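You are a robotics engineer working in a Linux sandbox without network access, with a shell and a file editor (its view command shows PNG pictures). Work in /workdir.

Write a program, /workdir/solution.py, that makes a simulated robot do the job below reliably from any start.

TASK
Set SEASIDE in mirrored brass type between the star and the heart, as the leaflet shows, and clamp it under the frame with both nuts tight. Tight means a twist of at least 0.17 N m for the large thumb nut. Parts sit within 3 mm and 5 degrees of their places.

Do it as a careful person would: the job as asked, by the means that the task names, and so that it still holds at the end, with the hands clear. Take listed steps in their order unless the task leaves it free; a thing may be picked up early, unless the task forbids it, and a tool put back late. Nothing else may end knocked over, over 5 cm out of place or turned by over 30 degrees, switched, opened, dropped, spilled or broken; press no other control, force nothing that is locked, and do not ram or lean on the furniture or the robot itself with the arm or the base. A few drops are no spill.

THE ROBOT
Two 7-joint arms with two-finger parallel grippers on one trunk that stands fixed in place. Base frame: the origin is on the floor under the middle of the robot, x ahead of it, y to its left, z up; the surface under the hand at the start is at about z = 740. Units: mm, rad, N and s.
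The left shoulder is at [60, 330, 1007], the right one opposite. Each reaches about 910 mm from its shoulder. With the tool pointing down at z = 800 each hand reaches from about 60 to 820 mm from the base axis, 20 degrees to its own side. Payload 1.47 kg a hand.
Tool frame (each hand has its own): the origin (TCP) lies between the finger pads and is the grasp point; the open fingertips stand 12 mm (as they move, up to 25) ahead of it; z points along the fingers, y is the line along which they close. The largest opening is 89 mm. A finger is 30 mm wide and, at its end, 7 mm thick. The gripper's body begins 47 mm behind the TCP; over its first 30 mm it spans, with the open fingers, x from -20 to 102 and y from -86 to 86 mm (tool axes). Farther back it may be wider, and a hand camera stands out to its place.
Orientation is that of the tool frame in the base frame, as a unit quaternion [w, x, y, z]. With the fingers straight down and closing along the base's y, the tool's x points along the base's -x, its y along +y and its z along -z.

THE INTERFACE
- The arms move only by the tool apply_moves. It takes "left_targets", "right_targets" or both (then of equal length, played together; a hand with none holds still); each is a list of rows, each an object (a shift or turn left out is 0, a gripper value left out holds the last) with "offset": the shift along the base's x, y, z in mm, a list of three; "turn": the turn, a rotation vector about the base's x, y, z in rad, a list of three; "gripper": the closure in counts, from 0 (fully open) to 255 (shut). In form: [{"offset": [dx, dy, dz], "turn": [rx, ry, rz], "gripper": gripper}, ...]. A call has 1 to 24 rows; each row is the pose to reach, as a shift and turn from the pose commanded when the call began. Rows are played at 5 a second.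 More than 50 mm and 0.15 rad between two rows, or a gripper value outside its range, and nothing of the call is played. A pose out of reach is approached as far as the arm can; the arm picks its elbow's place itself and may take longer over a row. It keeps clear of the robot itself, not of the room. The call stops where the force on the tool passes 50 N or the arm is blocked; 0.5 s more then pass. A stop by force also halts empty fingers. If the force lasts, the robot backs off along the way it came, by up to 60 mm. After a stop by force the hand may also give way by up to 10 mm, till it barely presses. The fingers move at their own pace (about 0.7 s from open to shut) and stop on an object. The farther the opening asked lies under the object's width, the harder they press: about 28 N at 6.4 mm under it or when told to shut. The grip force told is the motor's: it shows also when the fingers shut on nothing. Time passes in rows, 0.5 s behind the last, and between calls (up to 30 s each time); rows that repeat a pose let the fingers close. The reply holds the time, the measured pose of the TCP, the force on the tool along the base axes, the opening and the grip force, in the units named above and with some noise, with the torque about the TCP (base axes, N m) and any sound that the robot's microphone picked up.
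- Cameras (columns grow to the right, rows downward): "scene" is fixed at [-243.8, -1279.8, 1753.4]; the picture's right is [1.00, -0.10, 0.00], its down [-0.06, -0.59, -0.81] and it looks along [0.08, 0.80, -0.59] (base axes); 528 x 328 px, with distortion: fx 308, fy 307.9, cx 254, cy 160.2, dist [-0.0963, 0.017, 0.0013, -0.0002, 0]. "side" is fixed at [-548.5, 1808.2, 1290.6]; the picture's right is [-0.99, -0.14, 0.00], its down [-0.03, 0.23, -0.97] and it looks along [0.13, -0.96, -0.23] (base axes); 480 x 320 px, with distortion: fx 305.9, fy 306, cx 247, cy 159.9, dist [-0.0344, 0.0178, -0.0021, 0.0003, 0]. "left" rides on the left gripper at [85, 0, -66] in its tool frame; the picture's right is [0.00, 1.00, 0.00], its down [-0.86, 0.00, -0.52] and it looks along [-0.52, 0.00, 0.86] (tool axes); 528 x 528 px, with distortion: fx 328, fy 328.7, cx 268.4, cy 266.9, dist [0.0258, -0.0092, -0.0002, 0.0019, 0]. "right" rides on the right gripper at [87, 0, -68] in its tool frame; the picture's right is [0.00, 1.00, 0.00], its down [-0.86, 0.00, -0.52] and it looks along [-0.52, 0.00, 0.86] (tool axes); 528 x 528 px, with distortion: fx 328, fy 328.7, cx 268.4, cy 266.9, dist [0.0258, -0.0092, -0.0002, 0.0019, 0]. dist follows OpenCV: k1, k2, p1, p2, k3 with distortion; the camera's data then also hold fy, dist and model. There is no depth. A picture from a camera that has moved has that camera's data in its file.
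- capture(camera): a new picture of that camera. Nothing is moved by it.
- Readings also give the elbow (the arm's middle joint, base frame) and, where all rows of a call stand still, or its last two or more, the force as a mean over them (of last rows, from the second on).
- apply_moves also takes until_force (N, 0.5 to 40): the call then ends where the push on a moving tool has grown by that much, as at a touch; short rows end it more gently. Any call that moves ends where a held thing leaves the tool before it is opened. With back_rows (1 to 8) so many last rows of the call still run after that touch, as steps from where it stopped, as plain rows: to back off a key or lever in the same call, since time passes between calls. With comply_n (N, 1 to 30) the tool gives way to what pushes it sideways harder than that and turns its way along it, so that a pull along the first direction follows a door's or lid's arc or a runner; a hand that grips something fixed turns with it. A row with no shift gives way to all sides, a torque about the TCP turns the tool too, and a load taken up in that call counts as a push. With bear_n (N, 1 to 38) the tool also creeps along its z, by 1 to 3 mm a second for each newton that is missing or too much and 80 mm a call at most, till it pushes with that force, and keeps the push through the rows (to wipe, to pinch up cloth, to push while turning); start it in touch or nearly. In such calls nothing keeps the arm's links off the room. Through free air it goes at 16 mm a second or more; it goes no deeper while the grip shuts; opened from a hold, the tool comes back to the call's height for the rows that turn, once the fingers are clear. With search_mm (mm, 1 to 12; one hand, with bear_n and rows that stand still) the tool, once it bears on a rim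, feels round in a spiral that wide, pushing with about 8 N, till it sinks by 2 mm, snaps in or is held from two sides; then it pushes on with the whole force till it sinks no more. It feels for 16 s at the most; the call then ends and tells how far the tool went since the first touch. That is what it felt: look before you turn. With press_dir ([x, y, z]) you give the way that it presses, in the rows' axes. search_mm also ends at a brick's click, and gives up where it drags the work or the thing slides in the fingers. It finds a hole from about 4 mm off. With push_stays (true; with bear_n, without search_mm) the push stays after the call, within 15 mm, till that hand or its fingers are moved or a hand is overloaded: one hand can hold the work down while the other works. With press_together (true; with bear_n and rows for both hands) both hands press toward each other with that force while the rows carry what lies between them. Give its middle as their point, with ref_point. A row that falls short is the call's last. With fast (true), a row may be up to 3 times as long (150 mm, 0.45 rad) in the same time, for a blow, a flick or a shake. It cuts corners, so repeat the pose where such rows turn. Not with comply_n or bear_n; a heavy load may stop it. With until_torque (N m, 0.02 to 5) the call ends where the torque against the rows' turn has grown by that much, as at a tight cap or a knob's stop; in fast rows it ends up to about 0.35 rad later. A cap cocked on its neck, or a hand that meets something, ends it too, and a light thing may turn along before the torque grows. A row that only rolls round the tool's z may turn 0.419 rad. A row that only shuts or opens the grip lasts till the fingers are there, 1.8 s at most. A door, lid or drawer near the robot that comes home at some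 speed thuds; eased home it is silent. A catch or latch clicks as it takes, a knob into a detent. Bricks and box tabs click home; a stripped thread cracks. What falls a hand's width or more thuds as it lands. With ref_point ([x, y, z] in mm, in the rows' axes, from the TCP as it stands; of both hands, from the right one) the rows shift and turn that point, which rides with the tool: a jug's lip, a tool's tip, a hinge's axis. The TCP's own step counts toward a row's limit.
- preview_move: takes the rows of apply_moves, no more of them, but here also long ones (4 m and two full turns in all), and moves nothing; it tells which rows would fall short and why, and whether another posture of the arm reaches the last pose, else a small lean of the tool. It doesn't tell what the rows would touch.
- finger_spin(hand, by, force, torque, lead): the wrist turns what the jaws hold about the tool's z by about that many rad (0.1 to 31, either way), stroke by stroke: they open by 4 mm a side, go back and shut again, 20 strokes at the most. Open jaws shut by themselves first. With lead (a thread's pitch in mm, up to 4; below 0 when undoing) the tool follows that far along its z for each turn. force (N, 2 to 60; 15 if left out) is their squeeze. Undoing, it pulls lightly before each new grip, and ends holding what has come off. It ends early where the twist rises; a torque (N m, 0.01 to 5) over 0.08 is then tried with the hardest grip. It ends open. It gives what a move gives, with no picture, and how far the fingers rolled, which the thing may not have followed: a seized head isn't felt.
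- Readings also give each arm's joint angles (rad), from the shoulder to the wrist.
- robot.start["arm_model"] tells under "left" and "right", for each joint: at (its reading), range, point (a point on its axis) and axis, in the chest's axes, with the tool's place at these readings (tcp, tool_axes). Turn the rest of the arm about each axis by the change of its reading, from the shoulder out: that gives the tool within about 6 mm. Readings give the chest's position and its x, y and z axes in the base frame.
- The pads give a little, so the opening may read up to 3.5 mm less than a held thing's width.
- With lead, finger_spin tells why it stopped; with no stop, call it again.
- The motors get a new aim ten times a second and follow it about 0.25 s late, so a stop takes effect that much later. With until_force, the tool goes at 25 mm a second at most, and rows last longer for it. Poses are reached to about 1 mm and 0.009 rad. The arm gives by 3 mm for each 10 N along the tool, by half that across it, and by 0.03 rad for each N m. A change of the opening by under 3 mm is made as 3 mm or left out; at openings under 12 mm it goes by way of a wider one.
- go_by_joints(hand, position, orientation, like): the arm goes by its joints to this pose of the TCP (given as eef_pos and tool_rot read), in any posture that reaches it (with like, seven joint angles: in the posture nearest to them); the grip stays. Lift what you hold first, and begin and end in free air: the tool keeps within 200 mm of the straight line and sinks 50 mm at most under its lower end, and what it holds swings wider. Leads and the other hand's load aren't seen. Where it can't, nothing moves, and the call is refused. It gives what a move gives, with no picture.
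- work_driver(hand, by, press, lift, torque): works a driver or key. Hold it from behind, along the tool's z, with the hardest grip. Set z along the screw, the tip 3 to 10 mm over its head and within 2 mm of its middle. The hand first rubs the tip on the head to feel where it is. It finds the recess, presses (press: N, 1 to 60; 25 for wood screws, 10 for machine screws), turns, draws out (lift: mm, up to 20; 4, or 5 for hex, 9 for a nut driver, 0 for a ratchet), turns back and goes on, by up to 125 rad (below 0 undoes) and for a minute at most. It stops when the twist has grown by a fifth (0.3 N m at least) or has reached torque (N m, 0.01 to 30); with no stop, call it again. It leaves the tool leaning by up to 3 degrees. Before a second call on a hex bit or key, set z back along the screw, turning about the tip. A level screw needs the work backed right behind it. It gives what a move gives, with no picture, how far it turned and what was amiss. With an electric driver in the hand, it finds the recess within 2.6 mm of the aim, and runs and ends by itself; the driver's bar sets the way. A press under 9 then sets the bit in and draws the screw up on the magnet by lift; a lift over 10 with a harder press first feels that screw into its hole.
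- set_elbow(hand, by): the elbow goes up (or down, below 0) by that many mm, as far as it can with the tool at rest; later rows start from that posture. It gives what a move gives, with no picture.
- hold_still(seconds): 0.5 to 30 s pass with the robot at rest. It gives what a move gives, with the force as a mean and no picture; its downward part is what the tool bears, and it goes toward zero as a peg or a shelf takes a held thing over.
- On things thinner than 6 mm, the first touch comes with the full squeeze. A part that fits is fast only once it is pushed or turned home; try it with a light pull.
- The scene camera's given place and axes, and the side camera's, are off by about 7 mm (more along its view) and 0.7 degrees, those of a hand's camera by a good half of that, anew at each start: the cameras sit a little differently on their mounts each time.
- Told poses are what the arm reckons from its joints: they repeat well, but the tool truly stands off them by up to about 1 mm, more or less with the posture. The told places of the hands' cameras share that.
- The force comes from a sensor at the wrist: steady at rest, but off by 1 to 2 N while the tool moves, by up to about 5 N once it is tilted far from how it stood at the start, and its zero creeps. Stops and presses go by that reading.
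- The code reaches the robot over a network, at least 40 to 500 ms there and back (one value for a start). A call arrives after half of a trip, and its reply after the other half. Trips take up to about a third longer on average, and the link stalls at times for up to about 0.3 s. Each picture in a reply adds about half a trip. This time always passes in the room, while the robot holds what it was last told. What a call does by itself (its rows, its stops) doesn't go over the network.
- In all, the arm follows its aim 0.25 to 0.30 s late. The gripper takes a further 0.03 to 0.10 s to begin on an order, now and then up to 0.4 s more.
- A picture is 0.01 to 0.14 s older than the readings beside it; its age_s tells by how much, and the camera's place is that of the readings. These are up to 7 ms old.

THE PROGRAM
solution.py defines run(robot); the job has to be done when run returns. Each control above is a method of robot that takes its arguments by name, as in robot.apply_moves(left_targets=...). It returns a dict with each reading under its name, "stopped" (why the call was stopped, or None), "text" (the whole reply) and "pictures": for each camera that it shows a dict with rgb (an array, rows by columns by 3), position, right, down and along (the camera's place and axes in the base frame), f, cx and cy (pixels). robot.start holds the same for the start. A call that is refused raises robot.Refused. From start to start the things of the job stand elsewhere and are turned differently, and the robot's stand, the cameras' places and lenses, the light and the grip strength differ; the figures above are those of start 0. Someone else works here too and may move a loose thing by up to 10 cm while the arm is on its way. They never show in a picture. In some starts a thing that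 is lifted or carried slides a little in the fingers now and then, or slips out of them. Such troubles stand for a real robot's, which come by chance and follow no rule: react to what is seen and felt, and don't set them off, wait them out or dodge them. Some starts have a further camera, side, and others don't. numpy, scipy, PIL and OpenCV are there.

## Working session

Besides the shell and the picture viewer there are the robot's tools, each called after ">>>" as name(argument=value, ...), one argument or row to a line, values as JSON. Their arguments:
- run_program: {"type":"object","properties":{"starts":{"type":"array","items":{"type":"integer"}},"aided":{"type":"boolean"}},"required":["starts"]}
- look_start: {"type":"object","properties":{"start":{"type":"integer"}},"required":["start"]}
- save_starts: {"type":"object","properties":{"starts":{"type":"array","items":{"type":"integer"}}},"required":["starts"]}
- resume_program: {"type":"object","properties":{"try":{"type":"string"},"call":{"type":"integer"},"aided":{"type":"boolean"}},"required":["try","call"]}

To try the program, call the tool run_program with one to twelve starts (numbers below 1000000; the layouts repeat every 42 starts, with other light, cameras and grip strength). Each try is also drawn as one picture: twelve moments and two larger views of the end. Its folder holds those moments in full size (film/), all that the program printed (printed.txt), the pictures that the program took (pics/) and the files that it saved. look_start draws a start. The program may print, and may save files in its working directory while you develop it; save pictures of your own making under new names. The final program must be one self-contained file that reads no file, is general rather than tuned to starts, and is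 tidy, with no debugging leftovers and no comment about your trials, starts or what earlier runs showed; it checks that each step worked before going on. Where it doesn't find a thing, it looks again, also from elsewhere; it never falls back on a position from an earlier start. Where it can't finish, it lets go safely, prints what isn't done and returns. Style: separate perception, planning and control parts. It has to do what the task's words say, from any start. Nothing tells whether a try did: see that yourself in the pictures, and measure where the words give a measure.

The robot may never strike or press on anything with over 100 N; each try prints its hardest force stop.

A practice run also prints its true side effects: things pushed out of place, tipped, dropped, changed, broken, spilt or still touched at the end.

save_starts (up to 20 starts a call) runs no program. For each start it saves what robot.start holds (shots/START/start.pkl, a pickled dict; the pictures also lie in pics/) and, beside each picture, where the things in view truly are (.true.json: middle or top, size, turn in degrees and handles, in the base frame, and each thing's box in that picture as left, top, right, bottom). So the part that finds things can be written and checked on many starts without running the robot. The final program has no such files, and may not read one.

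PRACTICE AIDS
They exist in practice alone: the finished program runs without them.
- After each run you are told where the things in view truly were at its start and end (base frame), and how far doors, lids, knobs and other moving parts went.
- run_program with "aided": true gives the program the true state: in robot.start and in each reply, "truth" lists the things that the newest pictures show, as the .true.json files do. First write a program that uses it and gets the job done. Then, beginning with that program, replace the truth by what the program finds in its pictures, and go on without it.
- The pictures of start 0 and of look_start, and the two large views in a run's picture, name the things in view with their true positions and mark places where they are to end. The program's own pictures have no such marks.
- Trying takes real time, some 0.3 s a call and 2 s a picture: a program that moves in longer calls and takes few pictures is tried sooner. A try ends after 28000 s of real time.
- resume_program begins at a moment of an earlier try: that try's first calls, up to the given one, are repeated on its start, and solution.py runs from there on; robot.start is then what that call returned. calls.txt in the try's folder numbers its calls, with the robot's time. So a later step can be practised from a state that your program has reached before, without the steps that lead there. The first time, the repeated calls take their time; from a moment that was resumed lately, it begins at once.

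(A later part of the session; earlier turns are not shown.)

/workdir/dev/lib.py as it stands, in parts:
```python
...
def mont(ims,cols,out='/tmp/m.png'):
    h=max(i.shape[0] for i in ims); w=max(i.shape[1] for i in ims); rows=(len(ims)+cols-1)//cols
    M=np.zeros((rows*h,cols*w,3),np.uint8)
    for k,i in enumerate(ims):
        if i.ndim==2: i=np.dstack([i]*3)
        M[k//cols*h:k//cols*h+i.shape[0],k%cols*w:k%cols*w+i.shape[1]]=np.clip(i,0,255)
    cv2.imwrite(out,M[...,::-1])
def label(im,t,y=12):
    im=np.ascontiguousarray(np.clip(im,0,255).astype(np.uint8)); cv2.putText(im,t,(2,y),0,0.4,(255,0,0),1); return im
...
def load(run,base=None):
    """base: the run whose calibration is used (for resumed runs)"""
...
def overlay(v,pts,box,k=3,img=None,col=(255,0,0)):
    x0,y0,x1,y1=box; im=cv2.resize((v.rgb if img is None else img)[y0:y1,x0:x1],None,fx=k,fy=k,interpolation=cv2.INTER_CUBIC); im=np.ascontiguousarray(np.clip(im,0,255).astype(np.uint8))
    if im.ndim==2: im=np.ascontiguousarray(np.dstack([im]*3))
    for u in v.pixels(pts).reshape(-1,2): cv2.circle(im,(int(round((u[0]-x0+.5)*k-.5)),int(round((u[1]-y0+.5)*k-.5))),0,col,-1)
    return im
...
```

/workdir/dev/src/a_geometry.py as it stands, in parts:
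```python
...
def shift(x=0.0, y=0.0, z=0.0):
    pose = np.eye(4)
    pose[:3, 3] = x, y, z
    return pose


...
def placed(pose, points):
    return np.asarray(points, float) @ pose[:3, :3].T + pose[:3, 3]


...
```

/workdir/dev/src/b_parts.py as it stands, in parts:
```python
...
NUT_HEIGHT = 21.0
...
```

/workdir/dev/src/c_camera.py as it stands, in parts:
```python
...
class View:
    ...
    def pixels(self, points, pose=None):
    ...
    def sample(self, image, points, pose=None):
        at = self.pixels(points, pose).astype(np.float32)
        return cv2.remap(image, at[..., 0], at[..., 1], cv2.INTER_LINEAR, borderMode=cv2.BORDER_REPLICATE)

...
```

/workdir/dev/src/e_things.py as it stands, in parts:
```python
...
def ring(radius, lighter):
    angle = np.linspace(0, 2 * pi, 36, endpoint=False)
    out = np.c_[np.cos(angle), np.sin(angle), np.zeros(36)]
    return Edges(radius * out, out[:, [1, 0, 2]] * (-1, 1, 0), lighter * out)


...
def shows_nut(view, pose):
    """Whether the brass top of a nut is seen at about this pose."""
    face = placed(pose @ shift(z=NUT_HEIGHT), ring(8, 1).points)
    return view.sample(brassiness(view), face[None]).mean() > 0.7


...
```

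```bash
cd /workdir/dev && cat src/i_job.py
```

```text
# ======================================================================================
# The job
# ======================================================================================

ATTEMPTS = 4
STROKE_ANGLE = 4.8      # the turn that the wrist gives a nut at one go
SNUG_TORQUE = 0.11
TIGHT_TORQUE = 0.19


class Job:
    def __init__(self, robot):
        self.left, self.right = Arm(robot, 'left'), Arm(robot, 'right')
        self.bench = Bench()
        self.holder_astray = False
        self.retrying = False
        self.steps = [('survey the table', 'survey'),
                      ('bring the holder within reach', 'place_holder'),
                      ('find the front of the holder', 'find_front'),
                      *((f'set type {place + 1} ({glyph})', 'set_type', place) for place, glyph in enumerate(ROW)),
                      ('lay the frame', 'lay_frame'),
                      ('put on the first nut', 'put_nut', -1),
                      ('put on the second nut', 'put_nut', 1),
                      ('screw down the second nut', 'tighten', 1),
                      ('screw down the first nut', 'tighten', -1),
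                      ('tighten the second nut again', 'tighten', 1),
                      ('check the finished work', 'check_work')]

    # ---- Looking for things ----

    def park(self, arm):
        sign = arm.kinematics.sign
        rest = shift(350, sign * 480, 1000) @ attitude(sign * 0.9)
        if apart(arm.aim, rest) > 10:
            arm.travel(rest)

    def make_room_for(self, arm):
        self.park(self.right if arm is self.left else self.left)

    def scan(self, arm, near, z):
        """Pictures of the arm's side of the table, beginning with those that show the place near."""
        self.make_room_for(arm)
        sign, ahead = arm.kinematics.sign, 0.6 * (z - TABLE_Z) - 50
        first = np.array([np.clip(near[0] - ahead, 280, 540), near[1]])
        spots = [np.array([x, sign * y]) for x in (290, 410, 530, 650) for y in (-130, 0, 130, 260, 390)]
        for x, y in [first, *sorted(spots, key=lambda spot: norm(spot - first))]:
            poses = [shift(x, y, z) @ attitude(sign * yaw, -0.16) for yaw in (0, 0.3, 0.6, 0.9)]
            reachable = [pose for pose in poses if arm.kinematics.reaches(pose)]
            if reachable:
                arm.travel(reachable[0])
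                arm.open(OPEN)
                yield arm.look()

    def search(self, arm, near, z, find, what):
        for view in self.scan(arm, near, z):
            found = find(view)
            if found is not None:
                return found
        raise Setback(f'{what} is not to be seen')

    def survey(self):
        bench = self.bench
        for arm, y, note_parts in ((self.right, -310, bench.note_nuts), (self.left, 270, bench.note_types)):
            views = []
            for view in self.scan(arm, (640, y), 1030):
                views.append(view)
                if len(views) >= 2 and calibrate(views) > 0.85:
                    break
            else:
                raise Setback(f'the {arm.side} camera does not show the fingers')
            for view in views:
                note_parts(view)
                if arm is self.right and bench.frame is None:
                    bench.frame = find_frame(view)
        self.known_frame()
        bench.back = max(t.pose[0, 3] for t in self.known_types(ROW[0]) + bench.types) + 55
        note('survey', bench.frame, bench.nuts, len(bench.types))

    def known_types(self, glyph):
        def wanted(view=None):
            if view:
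                self.bench.note_types(view)
            return [t for t in self.bench.types if t.glyph == glyph] or None
        return wanted() or self.search(self.left, self.left.aim[:2, 3], 980, wanted, f'the {glyph} type')

    def known_nuts(self):
        def wanted(view=None):
            if view:
                self.bench.note_nuts(view)
            return self.bench.nuts or None
        return wanted() or self.search(self.right, self.right.aim[:2, 3], 980, wanted, 'a nut')

    def known_frame(self):
        if self.bench.frame is None:
            self.bench.frame = self.search(self.right, self.right.aim[:2, 3], 1080, find_frame, 'the frame')
        return self.bench.frame

    def find_holder_again(self, arm):
        last = self.bench.holder
        holder = self.search(arm, last[:2, 3], 1020, find_holder, 'the holder')
        self.bench.holder = holder if abs(wrap(yaw_of(holder) - yaw_of(last))) < pi / 2 else holder @ turn(z=pi)

    def read_row(self, view, filled=len(ROW)):
        seated = self.bench.note_row(view, filled)
        if seated is None:
            self.holder_astray = True
            raise Setback('the holder is not where it was')
        return seated

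    def look_at_row(self, arm, place, tool=None):
        """Looks down on this place of the row, from the height and the side of the tool."""
        point = placed(pocket(self.bench.holder, place), (0, 0, TYPE_HEIGHT))
        arm.move(looking_at(point, arm.aim if tool is None else tool, arm.camera))
        return arm.look()

    def go_over_row(self, arm, place):
        self.make_room_for(arm)
        arm.travel(at_height(pocket(self.bench.holder, place), SAFE_Z) @ attitude(0))

    # ---- Taking and carrying ----

    def approach(self, arm, plan, renew, viewpoint):
        """Hovers over a part till a fresh look leaves the planned grip as it was."""
        self.make_room_for(arm)
        last = None
        for _ in range(7):
            grip = plan()
            if grip is None:
                raise Setback('no grip has room and is within reach')
            note('plan', grip.part, grip.hold, grip.opening, grip.cost)
            if last and apart(last.tool, grip.tool) < 12 and norm(turn_between(last.tool, grip.tool)) < 0.2:
                return grip
            arm.travel(next(pose for pose in (viewpoint(grip), grip.hover) if arm.kinematics.reaches(pose)))
            arm.open(grip.opening)
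            renew(arm.look())
            last = grip
        raise Setback('the part does not stay in one place')

    def take(self, arm, grip):
        """Grips the part and gives the tool's pose in the part's frame."""
        arm.open(grip.opening)
        arm.move(grip.hover)
        short = arm.lower(grip.tool[2, 3], force=5, slow=grip.leeway + 2)
        if short > grip.leeway:
            raise Setback('the fingers met something on the way down')
        if short > 1.5:
            arm.move(shift(z=1.5) @ arm.aim)
        arm.shut_on(grip.width)
        arm.load = grip
        x, _, z = (inv(grip.part) @ arm.pose - grip.hold)[:3, 3]
        return shift(x, 0, z) @ grip.hold

    def lift(self, arm, grip):
        self.bench.forget(grip.part)
        hold = self.take(arm, grip)
        arm.rise(CARRY_Z + hold[2, 3])
        return hold

    @staticmethod
    def put_down(arm, tool):
        arm.rise(max(CARRY_Z + arm.load.hold[2, 3], tool[2, 3] + 10))
        arm.move(at_height(tool, arm.aim[2, 3]))
        arm.lower(tool[2, 3], force=4, beyond=2)
        arm.open(arm.load.opening)
        arm.rise(SAFE_Z)

    def let_go(self):
        """Puts back what a hand still carries and takes the hands up."""
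        for arm in (self.left, self.right):
            if arm.load:
                self.put_down(arm, arm.load.tool)
            elif arm.aim[2, 3] < SAFE_Z - 1:
                arm.open(min(OPEN, arm.opening + 8))
                arm.rise(SAFE_Z)

    # ---- The holder ----

    def place_holder(self):
        """Slides the holder to where both hands reach all of it from straight above."""
        bench = self.bench
        y = (np.mean([t.pose[1, 3] for t in bench.types]) + self.known_frame()[1, 3]) / 2
        goals = [level(WORK_X, y, TABLE_Z, yaw) for yaw in (pi / 2, -pi / 2)]
        bench.holder = self.search(self.left, (620, y), 1100, find_holder, 'the holder')
        for _ in range(3):
            if apart(bench.holder, goals[0]) < 40 and abs(wrap(yaw_of(bench.holder) - pi / 2, pi)) < radians(10):
                return
            self.slide_holder(goals)
            self.find_holder_again(self.left)
            note('work', bench.holder)
        raise Setback('the holder does not come to the work place')

    def slide_holder(self, goals):
        bench = self.bench

        def plan(arm):
            return best_grip(holder_grips(bench.holder), arm, bench, goals)

        def renew(view):
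            holder, share, _ = fit_holder(view, bench.holder)
            note('holder', holder, share)
            if share < 0.7:
                raise Setback('the holder is not where it was')
            bench.holder = holder

        arm = min((self.left, self.right), key=lambda arm: getattr(plan(arm), 'cost', np.inf))
        grip = self.approach(arm, lambda: plan(arm), renew, lambda grip: grip.hover)
        self.take(arm, grip)
        arm.load = None
        arm.move(level(*grip.goal[:3, 3], yaw_of(grip.part)) @ grip.hold, step=12)
        arm.move(grip.goal @ grip.hold, step=12, angle_step=0.06)
        bench.holder = grip.goal
        arm.open(grip.opening)
        arm.rise(SAFE_Z)

    def find_front(self):
        arm, bench = self.left, self.bench
        for distance in (50, 100):
            for holder in sorted((bench.holder, bench.holder @ turn(z=pi)), key=lambda pose: -pose[0, 1]):
                arm.travel(holder @ shift(0, -distance, 160) @ attitude(pi / 2, -0.2))
                if shows_label(arm.look(), holder):
                    bench.holder = holder
                    return
        raise Setback('the FRONT label is not to be seen')

    # ---- The types ----

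    def plan_type(self, place):
        arm, bench = self.left, self.bench
        types = self.known_types(ROW[place])
        return (best_grip([grip for t in types for grip in setting_grips(t)], arm, bench, [pocket(bench.holder, place)])
                or best_grip([grip for t in types for grip in fetching_grips(t)], arm, bench, [free_spot(bench, arm)]))

    def pick_type(self, place):
        """Lifts a type for this place, after fetching it nearer if need be.  Gives the hold."""
        arm, bench = self.left, self.bench
        for _ in range(3):
            grip = self.approach(arm, lambda: self.plan_type(place), bench.note_types,
                                 lambda grip: looking_at(placed(grip.part, (0, 0, TYPE_HEIGHT)), grip.hover, arm.camera))
            hold = self.lift(arm, grip)
            if bench.on_holder(grip.goal):
                return hold
            self.put_down(arm, grip.goal @ hold)
            bench.types.append(Type(ROW[place], grip.goal, 1.0))
        raise Setback('the type cannot be gripped in the right way')

    def type_sits(self, place):
        return place in self.read_row(self.look_at_row(self.left, place), place + 1)

    def set_type(self, place):
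        arm, bench = self.left, self.bench
        if self.retrying:
            self.go_over_row(arm, place)
            if self.type_sits(place):
                return
        hold = self.pick_type(place)
        view = self.look_at_row(arm, place - 0.5, at_height(pocket(bench.holder, place), CARRY_Z) @ hold)
        tag('inhand', ROW[place], hold)
        if place - 1 not in {-1, *self.read_row(view, place)}:
            self.holder_astray = True
            raise Setback('the row is not where it was')
        if not arm.insert(pocket(bench.holder, place) @ hold, slack=4.2, play=0.6):
            raise Setback('the type does not go into its pocket')
        arm.open(30)
        arm.rise(SAFE_Z)
        if not self.type_sits(place):
            raise Setback('the type does not sit in its pocket')

    # ---- The frame ----

    def plan_frame(self):
        seat = self.bench.holder @ shift(z=FRAME_SEAT_Z)
        return best_grip(frame_grips(self.known_frame()), self.right, self.bench, [seat, seat @ turn(z=pi)])

    @staticmethod
    def frame_hold(view, hold, lengthwise=False):
        """The tool's pose in the held frame's frame, as this view shows it."""
        frame, share, edges = fit_held_frame(view, view.tool @ inv(hold), lengthwise)
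        tag('inframe', hold)
        note('held frame', inv(view.tool @ inv(hold)) @ frame, share, ends_seen(edges))
        if share < 0.6:
            raise Setback('the frame has turned in the fingers')
        return inv(frame) @ view.tool

    def lay_frame(self):
        arm, bench = self.right, self.bench

        def renew(view):
            bench.frame = find_frame(view)

        grip = self.approach(arm, self.plan_frame, renew, lambda grip: at_height(grip.tool, 990))
        bench.frame = None
        hold = self.lift(arm, grip)
        hold = self.frame_hold(arm.look(), hold, lengthwise=True)
        on_holder = inv(bench.holder) @ grip.goal
        for _ in range(3):
            for z in (CARRY_Z, TABLE_Z + STUD_Z + 4):
                arm.move(at_height(bench.holder @ on_holder, z) @ hold, step=25)
                view = arm.look()
                hold = self.frame_hold(view, hold)
                self.read_row(view)
                note('off', inv(bench.holder @ on_holder) @ view.tool @ inv(hold))
            seat = bench.holder @ on_holder
            if arm.insert(seat @ hold, slack=11, play=1.2, force=4, slow=26):
                arm.open(grip.opening)
                view = arm.look()
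                tag('seat', seat)
                if frame_sits(view, seat):
                    arm.rise(SAFE_Z)
                    return
                arm.shut_on(grip.width)
                arm.load = grip
            arm.rise(CARRY_Z + hold[2, 3])
            hold = self.frame_hold(arm.look(), hold)
        raise Setback('the frame does not go down over the types')

    # ---- The nuts ----

    def nut_seat(self, end):
        return level(*placed(self.bench.holder, (end * STUD_X, 0, NUT_SEAT_Z)), -pi / 2)

    def plan_nut(self, end):
        return best_grip([grip for nut in self.known_nuts() for grip in nut_grips(nut)],
                         self.right, self.bench, [self.nut_seat(end)])

    def look_at_stud(self, end):
        """Looks down on this end of the row, from which the stud's place follows.  Tells whether it has a nut."""
        view = self.look_at_row(self.right, (len(ROW) - 1) / 2 + 4.65 * end)
        self.read_row(view)
        tag('stud', self.nut_seat(end))
        return shows_nut(view, self.nut_seat(end) @ shift(z=3))

    def go_over_stud(self, end):
        arm = self.right
        self.make_room_for(arm)
        arm.travel(at_height(self.nut_seat(end) @ NUT_HOLD, SAFE_Z))
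        arm.open(NUT_OPENING)
        return self.look_at_stud(end)

    def put_nut(self, end):
        arm, bench = self.right, self.bench
        if self.retrying and self.go_over_stud(end):
            return
        grip = self.approach(arm, lambda: self.plan_nut(end), bench.note_nuts,
                             lambda grip: looking_at(placed(grip.part, (0, 0, NUT_HEIGHT)), grip.hover, arm.camera))
        hold = self.lift(arm, grip)
        arm.move(at_height(self.nut_seat(end), CARRY_Z) @ hold)
        self.look_at_stud(end)
        thread = self.nut_seat(end) @ shift(z=THREAD_TURNS * THREAD_PITCH)
        if not arm.insert(thread @ hold, slack=4.5, play=0.7, force=7, slow=14):
            raise Setback('the nut does not go on its stud')
        arm.open(NUT_OPENING)
        arm.rise(SAFE_Z)
        if not self.look_at_stud(end):
            raise Setback('the nut does not stay on its stud')

    def tighten(self, end):
        """Runs a nut down stroke by stroke and makes it tight."""
        arm = self.right
        if not self.go_over_stud(end):
            raise Setback('the nut is not on its stud')
        seat = self.nut_seat(end)
        z = (seat @ NUT_HOLD)[2, 3]
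        sink = STROKE_ANGLE / (2 * pi) * THREAD_PITCH
        arm.move(at_height(seat @ NUT_HOLD, SAFE_Z))
        if arm.lower(z + sink, force=5) > 2.5:
            raise Setback('the fingers met something on the way down')
        for _ in range(round(1.7 * THREAD_TURNS * THREAD_PITCH / sink)):
            arm.roll_to(-STROKE_ANGLE / 2, z + sink)
            if arm.stroke(STROKE_ANGLE, 0.4, sink, until_torque=SNUG_TORQUE):
                arm.roll_to(-1.5, z)
                arm.stroke(1.8, 0.1)
                if arm.stroke(0.9, 0.05, until_torque=TIGHT_TORQUE):
                    note('tight', _)
                    break
                note('loose', _)
        else:
            raise Setback('the nut does not get tight')
        view = arm.look()
        rise = nut_rise(view, level(*view.tool[:2, 3], seat[2, 3]))
        note('seated', rise)
        arm.rise(SAFE_Z)
        if rise > 2.5:
            raise Setback('the nut is stuck above the frame')

    def check_work(self):
        arm, bench = self.right, self.bench
        away = 0 if bench.holder[0, 1] > 0 else pi
        arm.travel(bench.holder @ turn(z=away) @ shift(0, 0, 210) @ attitude(-pi / 2))
        arm.open(OPEN)
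        view = arm.look()
        if len(self.read_row(view)) < len(ROW):
            raise Setback('not every type is seen in its place')
        if not all(shows_nut(view, self.nut_seat(end)) for end in (-1, 1)):
            raise Setback('not both nuts are seen on their studs')

    # ---- Running the steps ----

    def attempt(self, step, *arguments):
        for attempts_left in reversed(range(ATTEMPTS)):
            tag('snapshot', self)
            self.retrying = attempts_left < ATTEMPTS - 1
            try:
                if self.holder_astray:
                    self.place_holder()
                    self.find_front()
                    self.holder_astray = False
                return getattr(self, step)(*arguments)
            except Setback as setback:
                note('SETBACK', step, arguments, setback)
                self.let_go()
                if not attempts_left:
                    raise

    def work(self):
        while self.steps:
            self.attempt(*self.steps[0][1:])
            self.steps.pop(0)
        self.park(self.right)
        note('finished')


def run(robot):
    Job(robot).work()
```

```bash
cd /workdir/dev && cat lib.py rec.py sm.sh resume.sh build.sh; ls runs | tail -12; ls /workdir
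```

```text
import glob,pickle,time,sys
for f in sorted(glob.glob('/workdir/dev/src/*.py')): exec(compile(open(f).read(),f,'exec'))
np.set_printoptions(precision=2,suppress=True,linewidth=200)
def toolpose(st,h):
    T=shift(*st[h+'_eef_pos']); q=st[h+'_tool_rot']; T[:3,:3]=Rotation.from_quat([*q[1:],q[0]]).as_matrix(); return T
def gname(n): return n.split()[1].upper() if n.startswith('letter') else n.split()[0]
def mont(ims,cols,out='/tmp/m.png'):
    h=max(i.shape[0] for i in ims); w=max(i.shape[1] for i in ims); rows=(len(ims)+cols-1)//cols
    M=np.zeros((rows*h,cols*w,3),np.uint8)
    for k,i in enumerate(ims):
        if i.ndim==2: i=np.dstack([i]*3)
        M[k//cols*h:k//cols*h+i.shape[0],k%cols*w:k%cols*w+i.shape[1]]=np.clip(i,0,255)
    cv2.imwrite(out,M[...,::-1])
def label(im,t,y=12):
    im=np.ascontiguousarray(np.clip(im,0,255).astype(np.uint8)); cv2.putText(im,t,(2,y),0,0.4,(255,0,0),1); return im
from scipy.optimize import least_squares
def rundir(run): return sorted(glob.glob(f'/workdir/runs/{run}*'))[0]
def snaps(run): return pickle.load(open(rundir(run)+'/snap.pkl','rb'))
def load(run,base=None):
    """base: the run whose calibration is used (for resumed runs)"""
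    L=pickle.load(open(rundir(run)+'/log.pkl','rb')); V={}; st=L[0]['reply']; cal={'left':[],'right':[]}
    if base: C={v.side:v.camera for v in load(base).values()}
    else: C={h:Camera(st['pictures'][h],toolpose(st,h)) for h in cal}
    for e in L[1:]:
        r=e['reply']
        if e['name']!='capture': st=r; continue
        for h,p in r['pictures'].items():
            v=View(p,C[h],toolpose(st,h),st[h+'_gripper_width']); V[e['n']]=v; v.tags=e.get('tags',[]); v.truth=r.get('truth'); v.n=e['n']; v.side=h
            if v.opening>88.3 and len(cal[h])<2: cal[h].append(v)
    for h in cal:
        if cal[h] and not base: calibrate(cal[h])
    return V
def P(T): 
    return None if T is None else '<%.2f %.2f %.2f|%.2f %.2f %.2f>'%(*T[:3,3],*np.degrees(Rotation.from_matrix(T[:3,:3]).as_euler('xyz')))
def overlay(v,pts,box,k=3,img=None,col=(255,0,0)):
    x0,y0,x1,y1=box; im=cv2.resize((v.rgb if img is None else img)[y0:y1,x0:x1],None,fx=k,fy=k,interpolation=cv2.INTER_CUBIC); im=np.ascontiguousarray(np.clip(im,0,255).astype(np.uint8))
    if im.ndim==2: im=np.ascontiguousarray(np.dstack([im]*3))
    for u in v.pixels(pts).reshape(-1,2): cv2.circle(im,(int(round((u[0]-x0+.5)*k-.5)),int(round((u[1]-y0+.5)*k-.5))),0,col,-1)
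    return im
NOTES=[]
def note(*a): NOTES.append(a)
def tag(*a): pass


# ---- development recorder ----
import pickle as _pk, traceback as _tb, time as _tm
_LOG=[]; _OUT=open('trace.txt','w'); _N=[0]; _TRUTH={}
def _f(a):
    if isinstance(a,np.ndarray) and a.shape==(4,4):
        e=np.degrees(Rotation.from_matrix(a[:3,:3]).as_euler('xyz')); return '<%.1f %.1f %.1f|%.1f %.1f %.1f>'%(*a[:3,3],*e)
    if isinstance(a,(np.ndarray,list,tuple)): return '['+' '.join(_f(x) for x in a)+']'
    if isinstance(a,(float,np.floating)): return '%.2f'%a
    if isinstance(a,Type): return a.glyph+_f(a.pose)
    return str(a)
def note(*a): print('#',_N[0],*map(_f,a),file=_OUT,flush=True)
_SNAP={}
def _ser(o):
    if isinstance(o,_Rec): return ('@robot',)
    if isinstance(o,(np.ndarray,np.generic,int,float,str,bool,type(None))): return o.copy() if isinstance(o,np.ndarray) else o
    if isinstance(o,dict): return {k:_ser(v) for k,v in o.items() if k not in('pictures','truth','text')}
    if isinstance(o,(list,tuple,set)): return type(o)(_ser(v) for v in o)
    return ('@obj',type(o).__name__,_ser(vars(o)))
def _des(o,robot):
    if isinstance(o,tuple) and len(o) and isinstance(o[0],str) and o[0]=='@robot': return robot
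    if isinstance(o,tuple) and len(o) and isinstance(o[0],str) and o[0]=='@obj':
        x=object.__new__(globals()[o[1]]); vars(x).update(_des(o[2],robot)); return x
    if isinstance(o,dict): return {k:_des(v,robot) for k,v in o.items()}
    if isinstance(o,(list,tuple,set)): return type(o)(_des(v,robot) for v in o)
    return o
def tag(*a):
    if a[0]=='snapshot': _SNAP[_N[0]]=_ser(a[1]); note('snapshot',*a[1].steps[0][1:]); return
    _LOG[-1].setdefault('tags',[]).append(_ser(a))
class _Rec:
    def __init__(s,r):
        s._r=r; s.start=r.start; s.Refused=r.Refused; _LOG.append(dict(name='start',n=0,reply=r.start))
    def __getattr__(s,name):
        f=getattr(s._r,name)
        def g(**k):
            _N[0]+=1; r=f(**k)
            _LOG.append(dict(name=name,n=_N[0],reply=r))
            if name=='capture':
                ch=[]
                for t in r.get('truth',[]):
                    key=(t['name'],tuple(t.get('centre',())),t.get('yaw'),t.get('tilt'))
                    if key not in _TRUTH and len(_TRUTH)>0: ch.append('%s%s y%s t%s'%key)
                    _TRUTH[key]=1
                if ch: print('T',_N[0],'; '.join(ch),file=_OUT)
            elif name!='hold_still':
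                h=k.get('hand') or ('left' if 'left_targets' in k else 'right')
                ex=[l for l in r['text'].split('\n') if not l.startswith(('left','right','chest','time','the commanded','stopped'))]
                print('.',_N[0],name,h[0],{a:b for a,b in k.items() if not isinstance(b,list) and a!='hand'} or '',r['time'],r[h+'_eef_pos'],'F',r[h+'_force'],'w',r[h+'_gripper_width'],r[h+'_finger_force'],(r['stopped'] or '').split('; the commanded')[0].replace('stopped in ','').replace(' (left hand)','').replace(' (right hand)','').replace('the force on the tool changed by as much as was asked','TOUCH'),ex or '',file=_OUT,flush=True)
            return r
        return g
_run=run
def run(robot):
    try: (globals().get('dev_run') or _run)(_Rec(robot))
    except Exception:
        _tb.print_exc(file=_OUT); print(_tb.format_exc()[-90:])
    _OUT.flush(); _pk.dump(_LOG,open('log.pkl','wb')); _pk.dump(_SNAP,open('snap.pkl','wb'))
#!/bin/bash
# sm.sh RUNPREFIX : one-line summaries
for d in /workdir/runs/$1*; do python3 - $d <<'P'
import sys,re
d=sys.argv[1]; t=open(d+'/trace.txt').read()
ins=' '.join(('%s/%.0f'%(a,float(x))).replace('0/','').replace('-0','0') for a,x in re.findall(r'insert (\S+) (\S+)',t))
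g=re.findall(r'w 1[78]\.\d (2\d\.\d|1\d\.\d)',t)
print(d.split('/')[-1],'grip',g[len(g)//2] if g else '','|',ins,'|',' '.join(a[0].upper()+b for a,b in re.findall(r'# \d+ (tight|loose) (\w+)',t)),'| seated',*re.findall(r'seated (\S+)',t),'DONE' if 'finished' in t else '')
for l in t.split('\n'):
    if 'SETBACK' in l or 'Error:' in l: print('    ',l[:150])
P
done
#!/bin/bash
# resume.sh RUNDIRPREFIX CALL [extra.py] : dev build that restores the snapshot at that call
cd /workdir/dev
python3 - "$1" "$2" <<'P'
import sys,glob,pickle,base64,zlib
d=sorted(glob.glob('/workdir/runs/'+sys.argv[1]+'*'))[0]; n=int(sys.argv[2]); S=pickle.load(open(d+'/snap.pkl','rb'))
b=base64.b64encode(zlib.compress(pickle.dumps(S[n]))).decode()
open('/tmp/resume_extra.py','w').write(f'''
def restored(robot):
    import base64,zlib,pickle
    _N[0]={n}
    return _des(pickle.loads(zlib.decompress(base64.b64decode("{b}"))),robot)
def dev_run(robot):
    restored(robot).work()
''')
print(d)
P
[ -n "$3" ] && cat $3 >> /tmp/resume_extra.py
./build.sh /tmp/resume_extra.py
#!/bin/bash
# build.sh [extra.py] : development build;  build.sh final : the deliverable
cd /workdir/dev
if [ "$1" = final ]; then cat src/*.py | grep -vE '^\s*(note|tag)\(' > ../solution.py; else cat src/*.py $1 rec.py > ../solution.py; fi
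python3 -m py_compile ../solution.py && wc -l ../solution.py; rm -rf ../__pycache__
dev
pics
runs
shots
solution.py
start0
summ.pyls: cannot access 'runs': No such file or directory
```

```bash
cd /workdir/dev && D=$(ls -d ../runs/021_start4 2>/dev/null || ls -d runs/021_start4); echo $D; awk '$2>=325 && $2<=415' $D/trace.txt | cut -c1-260 | head -150
```

```text
../runs/021_start4
. 325 apply_moves r  585.7 [397.6, -36.6, 800.9] F [-0.6, 0.1, -0.7] w 43.5 27.6  
. 326 apply_moves r {'until_force': 4} 587.5 [398.0, -36.0, 798.0] F [-0.6, -0.1, 0.1] w 43.5 27.9 row 4: TOUCH 
# 326 miss 20.40 <-0.9 -1.1 -20.4|-0.1 -0.1 -0.1>
. 327 apply_moves r  588.9 [400.5, -32.5, 800.5] F [-0.8, -0.2, -1.0] w 43.5 28.1  
. 328 apply_moves r {'until_force': 4} 590.6 [400.9, -32.2, 798.2] F [-0.4, -0.2, -0.1] w 43.5 28.1 row 4: TOUCH 
# 328 miss 20.60 <2.7 2.1 -20.6|-0.1 0.0 -0.1>
. 329 apply_moves r  592.0 [401.4, -37.1, 800.3] F [-0.6, -0.2, -0.8] w 43.5 28.0  
. 330 apply_moves r {'until_force': 4} 593.9 [402.2, -36.1, 797.9] F [-0.6, 0.0, 0.1] w 43.5 27.3 row 4: TOUCH 
# 330 miss 20.30 <-1.3 3.1 -20.3|-0.1 0.0 -0.1>
. 331 apply_moves r  595.4 [399.5, -34.0, 800.9] F [-0.6, -0.4, -0.3] w 43.5 27.6  
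. 332 apply_moves r {'until_force': 4} 597.2 [399.4, -33.4, 797.9] F [-0.6, 0.0, 0.0] w 43.5 28.0 row 4: TOUCH 
# 332 miss 20.30 <1.6 0.5 -20.3|-0.1 0.0 0.0>
. 333 apply_moves r  598.6 [397.4, -37.6, 800.6] F [-0.9, -0.1, -1.0] w 43.5 27.8  
. 334 apply_moves r {'until_force': 4} 600.5 [397.6, -36.9, 797.7] F [-1.3, 0.0, 1.8] w 43.5 27.9 row 5: TOUCH 
# 334 miss 20.10 <-1.7 -1.6 -20.1|-0.1 -0.1 -0.1>
. 335 apply_moves r  601.9 [399.4, -35.3, 800.2] F [-0.7, -0.1, -0.8] w 43.5 27.9  
. 336 apply_moves r {'until_force': 4} 603.8 [399.9, -34.7, 797.8] F [-1.5, -0.1, 1.9] w 43.5 27.3 row 5: TOUCH 
# 336 miss 20.20 <0.3 0.9 -20.2|-0.1 -0.1 -0.1>
. 337 apply_moves r  605.2 [395.8, -36.6, 800.6] F [-0.6, -0.1, -0.7] w 43.5 28.3  
. 338 apply_moves r {'until_force': 4} 607.1 [395.9, -36.2, 797.8] F [-1.1, 0.1, 1.3] w 43.5 27.7 row 5: TOUCH 
# 338 miss 20.20 <-0.9 -3.2 -20.2|-0.1 0.0 -0.1>
. 339 apply_moves r  608.6 [396.1, -31.7, 800.2] F [-0.6, -0.2, -0.7] w 43.5 27.5  
. 340 apply_moves r {'until_force': 4} 610.4 [396.6, -31.1, 797.9] F [-0.8, -0.1, -0.1] w 43.5 27.6 row 5: TOUCH 
# 340 miss 20.30 <4.1 -2.1 -20.3|-0.1 0.0 -0.1>
. 341 apply_moves r  611.8 [398.8, -38.5, 800.2] F [-0.8, 0.1, -0.7] w 43.5 27.5  
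. 342 apply_moves r {'until_force': 4} 615.5 [399.3, -38.9, 777.7] F [-1.4, -0.5, 1.9] w 43.5 27.5 row 13: TOUCH 
# 342 insert 14 0.10 <-4.0 0.0 -0.1|-0.1 -0.1 -0.1>
. 343 apply_moves r  616.9 [399.4, -38.9, 777.8] F [-0.7, 0.0, 0.5] w 62.1 0.0  
T 345 clamp frame(400.0, -54.0, 763.0) y-86.0 t0
# 345 ends [[-112.00 -0.01 0.16] [112.00 0.25 0.37]] 1.00
. 346 apply_moves r  620.8 [398.5, -39.0, 857.2] F [-0.7, 0.0, -0.2] w 62.1 0.1  
# 346 snapshot put_nut -1
# 346 plan <551.6 -364.3 747.3|0.0 0.0 -90.0> <-0.0 0.0 38.3|180.0 0.0 180.0> 37 2.08
. 347 go_by_joints r  623.7 [547.3, -421.0, 857.3] F [-0.8, 0.0, 0.4] w 62.1 0.1  
. 348 apply_moves r  626.0 [546.1, -421.7, 857.0] F [-0.8, -0.1, 0.3] w 37.2 0.0  
# 350 plan <550.6 -364.3 747.3|0.0 0.0 -90.0> <-0.0 0.0 38.3|180.0 0.0 180.0> 37 2.00
. 351 apply_moves r  630.1 [550.7, -364.3, 857.2] F [-1.1, -0.1, 0.3] w 37.2 0.1  
. 352 apply_moves r {'until_force': 5} 634.2 [550.4, -364.4, 785.3] F [-0.8, -0.2, 0.3] w 37.2 0.1  
. 353 apply_moves r  636.0 [550.5, -364.4, 785.6] F [-0.9, -0.3, 0.8] w 24.9 28.8  
. 354 apply_moves r  637.5 [550.6, -363.6, 828.1] F [-0.5, -0.6, -0.9] w 24.9 27.6  
. 355 apply_moves r  641.2 [391.0, 56.3, 827.9] F [-0.8, -0.4, 0.1] w 24.9 27.8  
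. 356 apply_moves r  642.8 [387.0, -21.0, 827.8] F [-1.1, 0.2, -0.2] w 24.9 27.6  
T 358 large thumb nut(387.0, -21.0, 800.0) y-99.0 t0
# 358 row 1:0.2,0.0 0:0.4,0.1
. 359 apply_moves r  647.0 [392.5, 55.4, 827.7] F [-0.7, -0.1, -0.3] w 24.9 27.6  
. 360 apply_moves r {'until_force': 7} 649.9 [391.5, 56.5, 810.6] F [-0.7, 0.2, 0.9] w 24.9 28.0 row 9: TOUCH 
# 360 insert 0 0.00 <0.9 -0.3 0.0|0.2 -0.0 0.2>
. 361 apply_moves r  651.3 [391.9, 55.6, 810.7] F [-1.0, 0.0, 0.6] w 37.5 0.1  
. 362 apply_moves r  652.9 [391.5, 56.2, 857.2] F [-0.8, -0.3, 0.0] w 37.5 0.0  
. 363 apply_moves r  654.4 [387.7, -17.4, 857.3] F [-1.3, -0.3, 0.1] w 37.5 0.1  
T 365 letter a type(402.0, -76.0, 766.0) y-85.0 t0; letter d type(396.0, -13.0, 766.0) y-85.0 t0; letter e type(403.0, -97.0, 766.0) y-85.0 t0; clamp frame(400.0, -54.0, 763.0) y-85.0 t0; large thumb nut(391.0, 57.0, 783.0) y-99.0 t0
# 365 row 8:0.2,0.0 7:-0.3,-0.1 6:-0.3,-0.0 5:-0.2,-0.0 4:-0.2,-0.2 3:-0.0,-0.1 2:-0.2,-0.7 1:0.0,-0.2 0:0.2,-0.2
# 365 SETBACK put_nut [-1] the nut does not stay on its stud
# 365 snapshot put_nut -1
. 366 go_by_joints r  658.7 [391.5, 56.2, 856.5] F [-0.7, 0.1, -0.1] w 37.5 0.0  
. 367 apply_moves r  660.2 [387.1, -16.9, 856.9] F [-1.2, 0.0, 0.0] w 37.5 0.1  
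# 369 row 8:0.1,0.3 7:-0.4,0.2 6:-0.3,0.3 5:-0.2,0.2 4:-0.2,0.1 3:-0.1,0.1 2:-0.2,-0.4 1:-0.0,0.0 0:0.1,0.1
# 369 plan <577.7 -303.4 747.3|0.0 0.0 -90.0> <-0.0 0.0 38.3|180.0 0.0 180.0> 37 2.00
. 370 go_by_joints r  664.9 [572.7, -361.5, 857.5] F [-1.0, 0.0, 0.2] w 37.5 0.1  
# 372 plan <577.0 -303.3 747.3|0.0 0.0 -90.0> <-0.0 0.0 38.3|180.0 0.0 180.0> 37 2.00
. 373 apply_moves r  668.7 [577.0, -303.3, 857.1] F [-0.8, -0.5, 0.5] w 37.5 0.0  
. 374 apply_moves r {'until_force': 5} 672.8 [577.3, -303.2, 786.1] F [-0.7, 0.0, 0.6] w 37.5 0.1  
. 375 apply_moves r  674.2 [577.2, -303.4, 785.2] F [-0.6, -0.2, 0.6] w 24.9 28.5  
. 376 apply_moves r  675.8 [576.7, -303.3, 828.6] F [-0.9, -0.3, -0.4] w 24.9 27.7  
. 377 apply_moves r  679.1 [392.4, 54.1, 829.9] F [0.9, -3.9, 3.4] w 24.3 27.4  
. 378 apply_moves r  680.7 [386.8, -21.2, 828.2] F [-0.8, -0.1, -0.3] w 24.3 27.8  
T 380 large thumb nut(387.0, -27.0, 803.0) y-6.0 t57; large thumb nut(391.0, 57.0, 783.0) y-101.0 t0
# 380 row 1:0.0,0.1 0:0.1,0.2
. 381 apply_moves r  684.8 [391.2, 56.4, 828.9] F [-2.1, -0.9, 3.2] w 24.3 27.9  
. 382 apply_moves r {'until_force': 7} 686.3 [391.4, 55.8, 828.6] F [-0.8, 0.0, 1.0] w 24.3 28.2 row 3: TOUCH 
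# 382 miss 18.40 <0.4 -0.1 -18.4|-0.2 0.0 0.2>
. 383 apply_moves r  687.7 [391.9, 54.6, 831.5] F [-1.0, -0.2, -0.2] w 24.3 28.2  
. 384 apply_moves r {'until_force': 7} 689.2 [392.0, 54.5, 828.7] F [-0.6, -0.4, 0.3] w 24.3 28.0 row 3: TOUCH 
# 384 miss 18.50 <-0.9 0.5 -18.5|-0.1 -0.1 0.1>
. 385 apply_moves r  690.6 [391.3, 55.4, 831.7] F [-0.9, -0.4, -0.2] w 24.3 27.9  
. 386 apply_moves r {'until_force': 7} 692.2 [392.3, 55.9, 828.5] F [-1.0, -0.5, 0.6] w 24.3 28.0 row 3: TOUCH 
# 386 miss 18.30 <0.5 0.8 -18.3|-0.1 -0.1 0.1>
. 387 apply_moves r  693.6 [391.1, 55.1, 831.4] F [-1.0, -0.5, -0.2] w 24.3 27.7  
. 388 apply_moves r {'until_force': 7} 695.1 [391.3, 55.4, 828.6] F [-0.9, -0.3, 0.6] w 24.3 27.7 row 3: TOUCH 
# 388 miss 18.40 <-0.0 -0.2 -18.4|-0.1 -0.1 0.1>
. 389 apply_moves r  696.6 [390.4, 54.7, 831.6] F [-0.8, -0.2, 0.0] w 24.3 28.4  
. 390 apply_moves r {'until_force': 7} 698.1 [390.7, 54.9, 828.7] F [-0.9, -0.2, 0.1] w 24.3 28.1 row 3: TOUCH 
# 390 miss 18.50 <-0.5 -0.8 -18.5|-0.1 -0.1 0.2>
. 391 apply_moves r  699.5 [390.8, 56.2, 831.4] F [-1.0, -0.4, -0.2] w 24.3 28.1  
. 392 apply_moves r {'until_force': 7} 701.2 [391.3, 56.4, 828.5] F [-0.9, -0.3, 0.7] w 24.3 28.0 row 4: TOUCH 
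# 392 miss 18.30 <1.0 -0.2 -18.3|-0.1 -0.1 0.2>
. 393 apply_moves r  702.6 [390.3, 55.7, 831.4] F [-0.9, -0.1, 0.0] w 24.3 28.3  
. 394 apply_moves r {'until_force': 7} 704.1 [390.3, 55.6, 828.5] F [-1.0, -0.5, 1.0] w 24.3 28.1 row 3: TOUCH 
# 394 miss 18.30 <0.2 -1.2 -18.3|-0.1 -0.1 0.2>
. 395 apply_moves r  705.5 [393.1, 54.8, 831.3] F [-1.0, 0.1, 0.0] w 24.3 27.9  
. 396 apply_moves r {'until_force': 7} 707.1 [392.8, 55.0, 828.4] F [-1.1, -0.5, 0.3] w 24.3 27.9 row 4: TOUCH 
# 396 miss 18.20 <-0.4 1.3 -18.2|-0.1 -0.1 0.2>
. 397 apply_moves r  708.5 [392.8, 56.6, 831.5] F [-1.0, -0.3, 0.1] w 24.3 27.8  
. 398 apply_moves r {'until_force': 7} 710.3 [392.8, 56.0, 828.5] F [-1.2, -0.6, 1.1] w 24.3 27.7 row 4: TOUCH 
# 398 miss 18.30 <0.6 1.3 -18.3|-0.1 -0.1 0.2>
. 399 apply_moves r  711.6 [391.0, 53.8, 831.3] F [-0.9, -0.2, -0.1] w 24.3 27.5  
. 400 apply_moves r {'until_force': 7} 713.2 [391.0, 53.5, 828.5] F [-1.0, -0.6, 0.9] w 24.3 27.4 row 3: TOUCH 
# 400 miss 18.30 <-1.9 -0.5 -18.3|-0.1 -0.1 0.2>
. 401 apply_moves r  714.6 [389.7, 56.3, 831.4] F [-0.8, -0.4, -0.1] w 24.3 28.2  
. 402 apply_moves r {'until_force': 7} 716.1 [390.1, 56.2, 828.6] F [-0.9, -0.4, 0.4] w 24.3 27.8 row 3: TOUCH 
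# 402 miss 18.40 <0.8 -1.4 -18.4|-0.1 -0.1 0.2>
. 403 apply_moves r  717.5 [392.2, 57.5, 831.5] F [-1.0, -0.3, 0.0] w 24.3 28.1  
. 404 apply_moves r {'until_force': 7} 719.0 [392.2, 57.4, 828.2] F [-1.0, -0.2, 1.1] w 24.3 28.4 row 3: TOUCH 
# 404 miss 18.00 <2.0 0.7 -18.0|-0.2 0.0 0.1>
. 405 apply_moves r  720.4 [389.6, 54.5, 830.6] F [-1.0, 0.0, -0.1] w 24.3 28.1  
. 406 apply_moves r {'until_force': 7} 721.9 [390.0, 54.7, 828.3] F [-1.0, -0.4, 0.8] w 24.3 28.1 row 3: TOUCH 
# 406 miss 18.10 <-0.7 -1.5 -18.1|-0.1 -0.1 0.2>
. 407 apply_moves r  723.3 [390.8, 57.4, 831.2] F [-1.0, -0.1, -0.2] w 24.3 28.1  
. 408 apply_moves r {'until_force': 7} 725.0 [391.4, 57.3, 828.2] F [-0.8, -0.3, 0.9] w 24.3 28.0 row 4: TOUCH 
# 408 miss 18.00 <1.9 -0.1 -18.0|-0.2 0.0 0.2>
. 409 apply_moves r  726.4 [392.0, 52.7, 830.6] F [-1.0, -0.2, -0.5] w 24.3 27.2  
. 410 apply_moves r {'until_force': 7} 728.0 [392.6, 53.3, 828.5] F [-0.9, -0.3, 0.6] w 24.3 27.5 row 3: TOUCH 
# 410 miss 18.30 <-2.1 1.1 -18.3|-0.1 -0.1 0.2>
# 410 SETBACK put_nut [-1] the nut does not go on its stud
. 411 apply_moves r  731.4 [576.9, -302.6, 828.1] F [-1.1, 0.5, -0.2] w 24.3 27.5  
. 412 apply_moves r {'until_force': 4} 734.9 [577.1, -303.5, 782.8] F [-1.1, -0.2, 0.1] w 24.3 27.9  
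. 413 apply_moves r  736.2 [577.1, -303.4, 783.0] F [-1.1, -0.2, 0.5] w 37.5 0.1  
. 414 apply_moves r  738.0 [576.6, -303.6, 856.4] F [-1.1, 0.0, -0.2] w 37.5 0.1  
# 414 snapshot put_nut -1
. 415 go_by_joints r  740.3 [391.7, 55.8, 856.8] F [-0.8, -0.2, 0.4] w 37.5 0.1  
```

```bash
cd /workdir/dev && cat > /tmp/b.py <<'E'
from lib import *
ims=[]
for run in ['021_start4','021_start11','021_start12','021_start13','021_start14','021_start16','021_start17','020_start5','020_start6','020_start7','020_start9','020_start10']:
    V=load(run); k=0
    for n,v in V.items():
        for t in v.tags:
            if t[0]=='stud' and k<4:
                seat=t[1]
                c=v.pixels(placed(seat,(0,0,NUT_HEIGHT+3))).astype(int)
                x0=int(np.clip(c[0]-60,0,408));y0=int(np.clip(c[1]-60,0,408))
                pts=placed(seat@shift(z=NUT_HEIGHT+3),ring(8,1).points)
                col=np.median(v.sample(v.rgb,pts[None])[0],0); w=np.median(v.sample(v.warmth,pts[None]))
                im=overlay(v,pts,(x0,y0,x0+120,y0+120),1)
                im=label(im,f'{run[-2:]} {n} {int(shows_nut(v,seat@shift(z=3)))}'); im=label(im,'%d %d %d'%tuple(col),100); im=label(im,'%.2f/%.2f'%(w,v.camera.wood_warmth),114)
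                ims.append(im); k+=1
    while len(ims)%4: ims.append(np.zeros((120,120,3),np.uint8))
mont(ims,12)
E
./py /tmp/b.py
```

```text
(no output)
```

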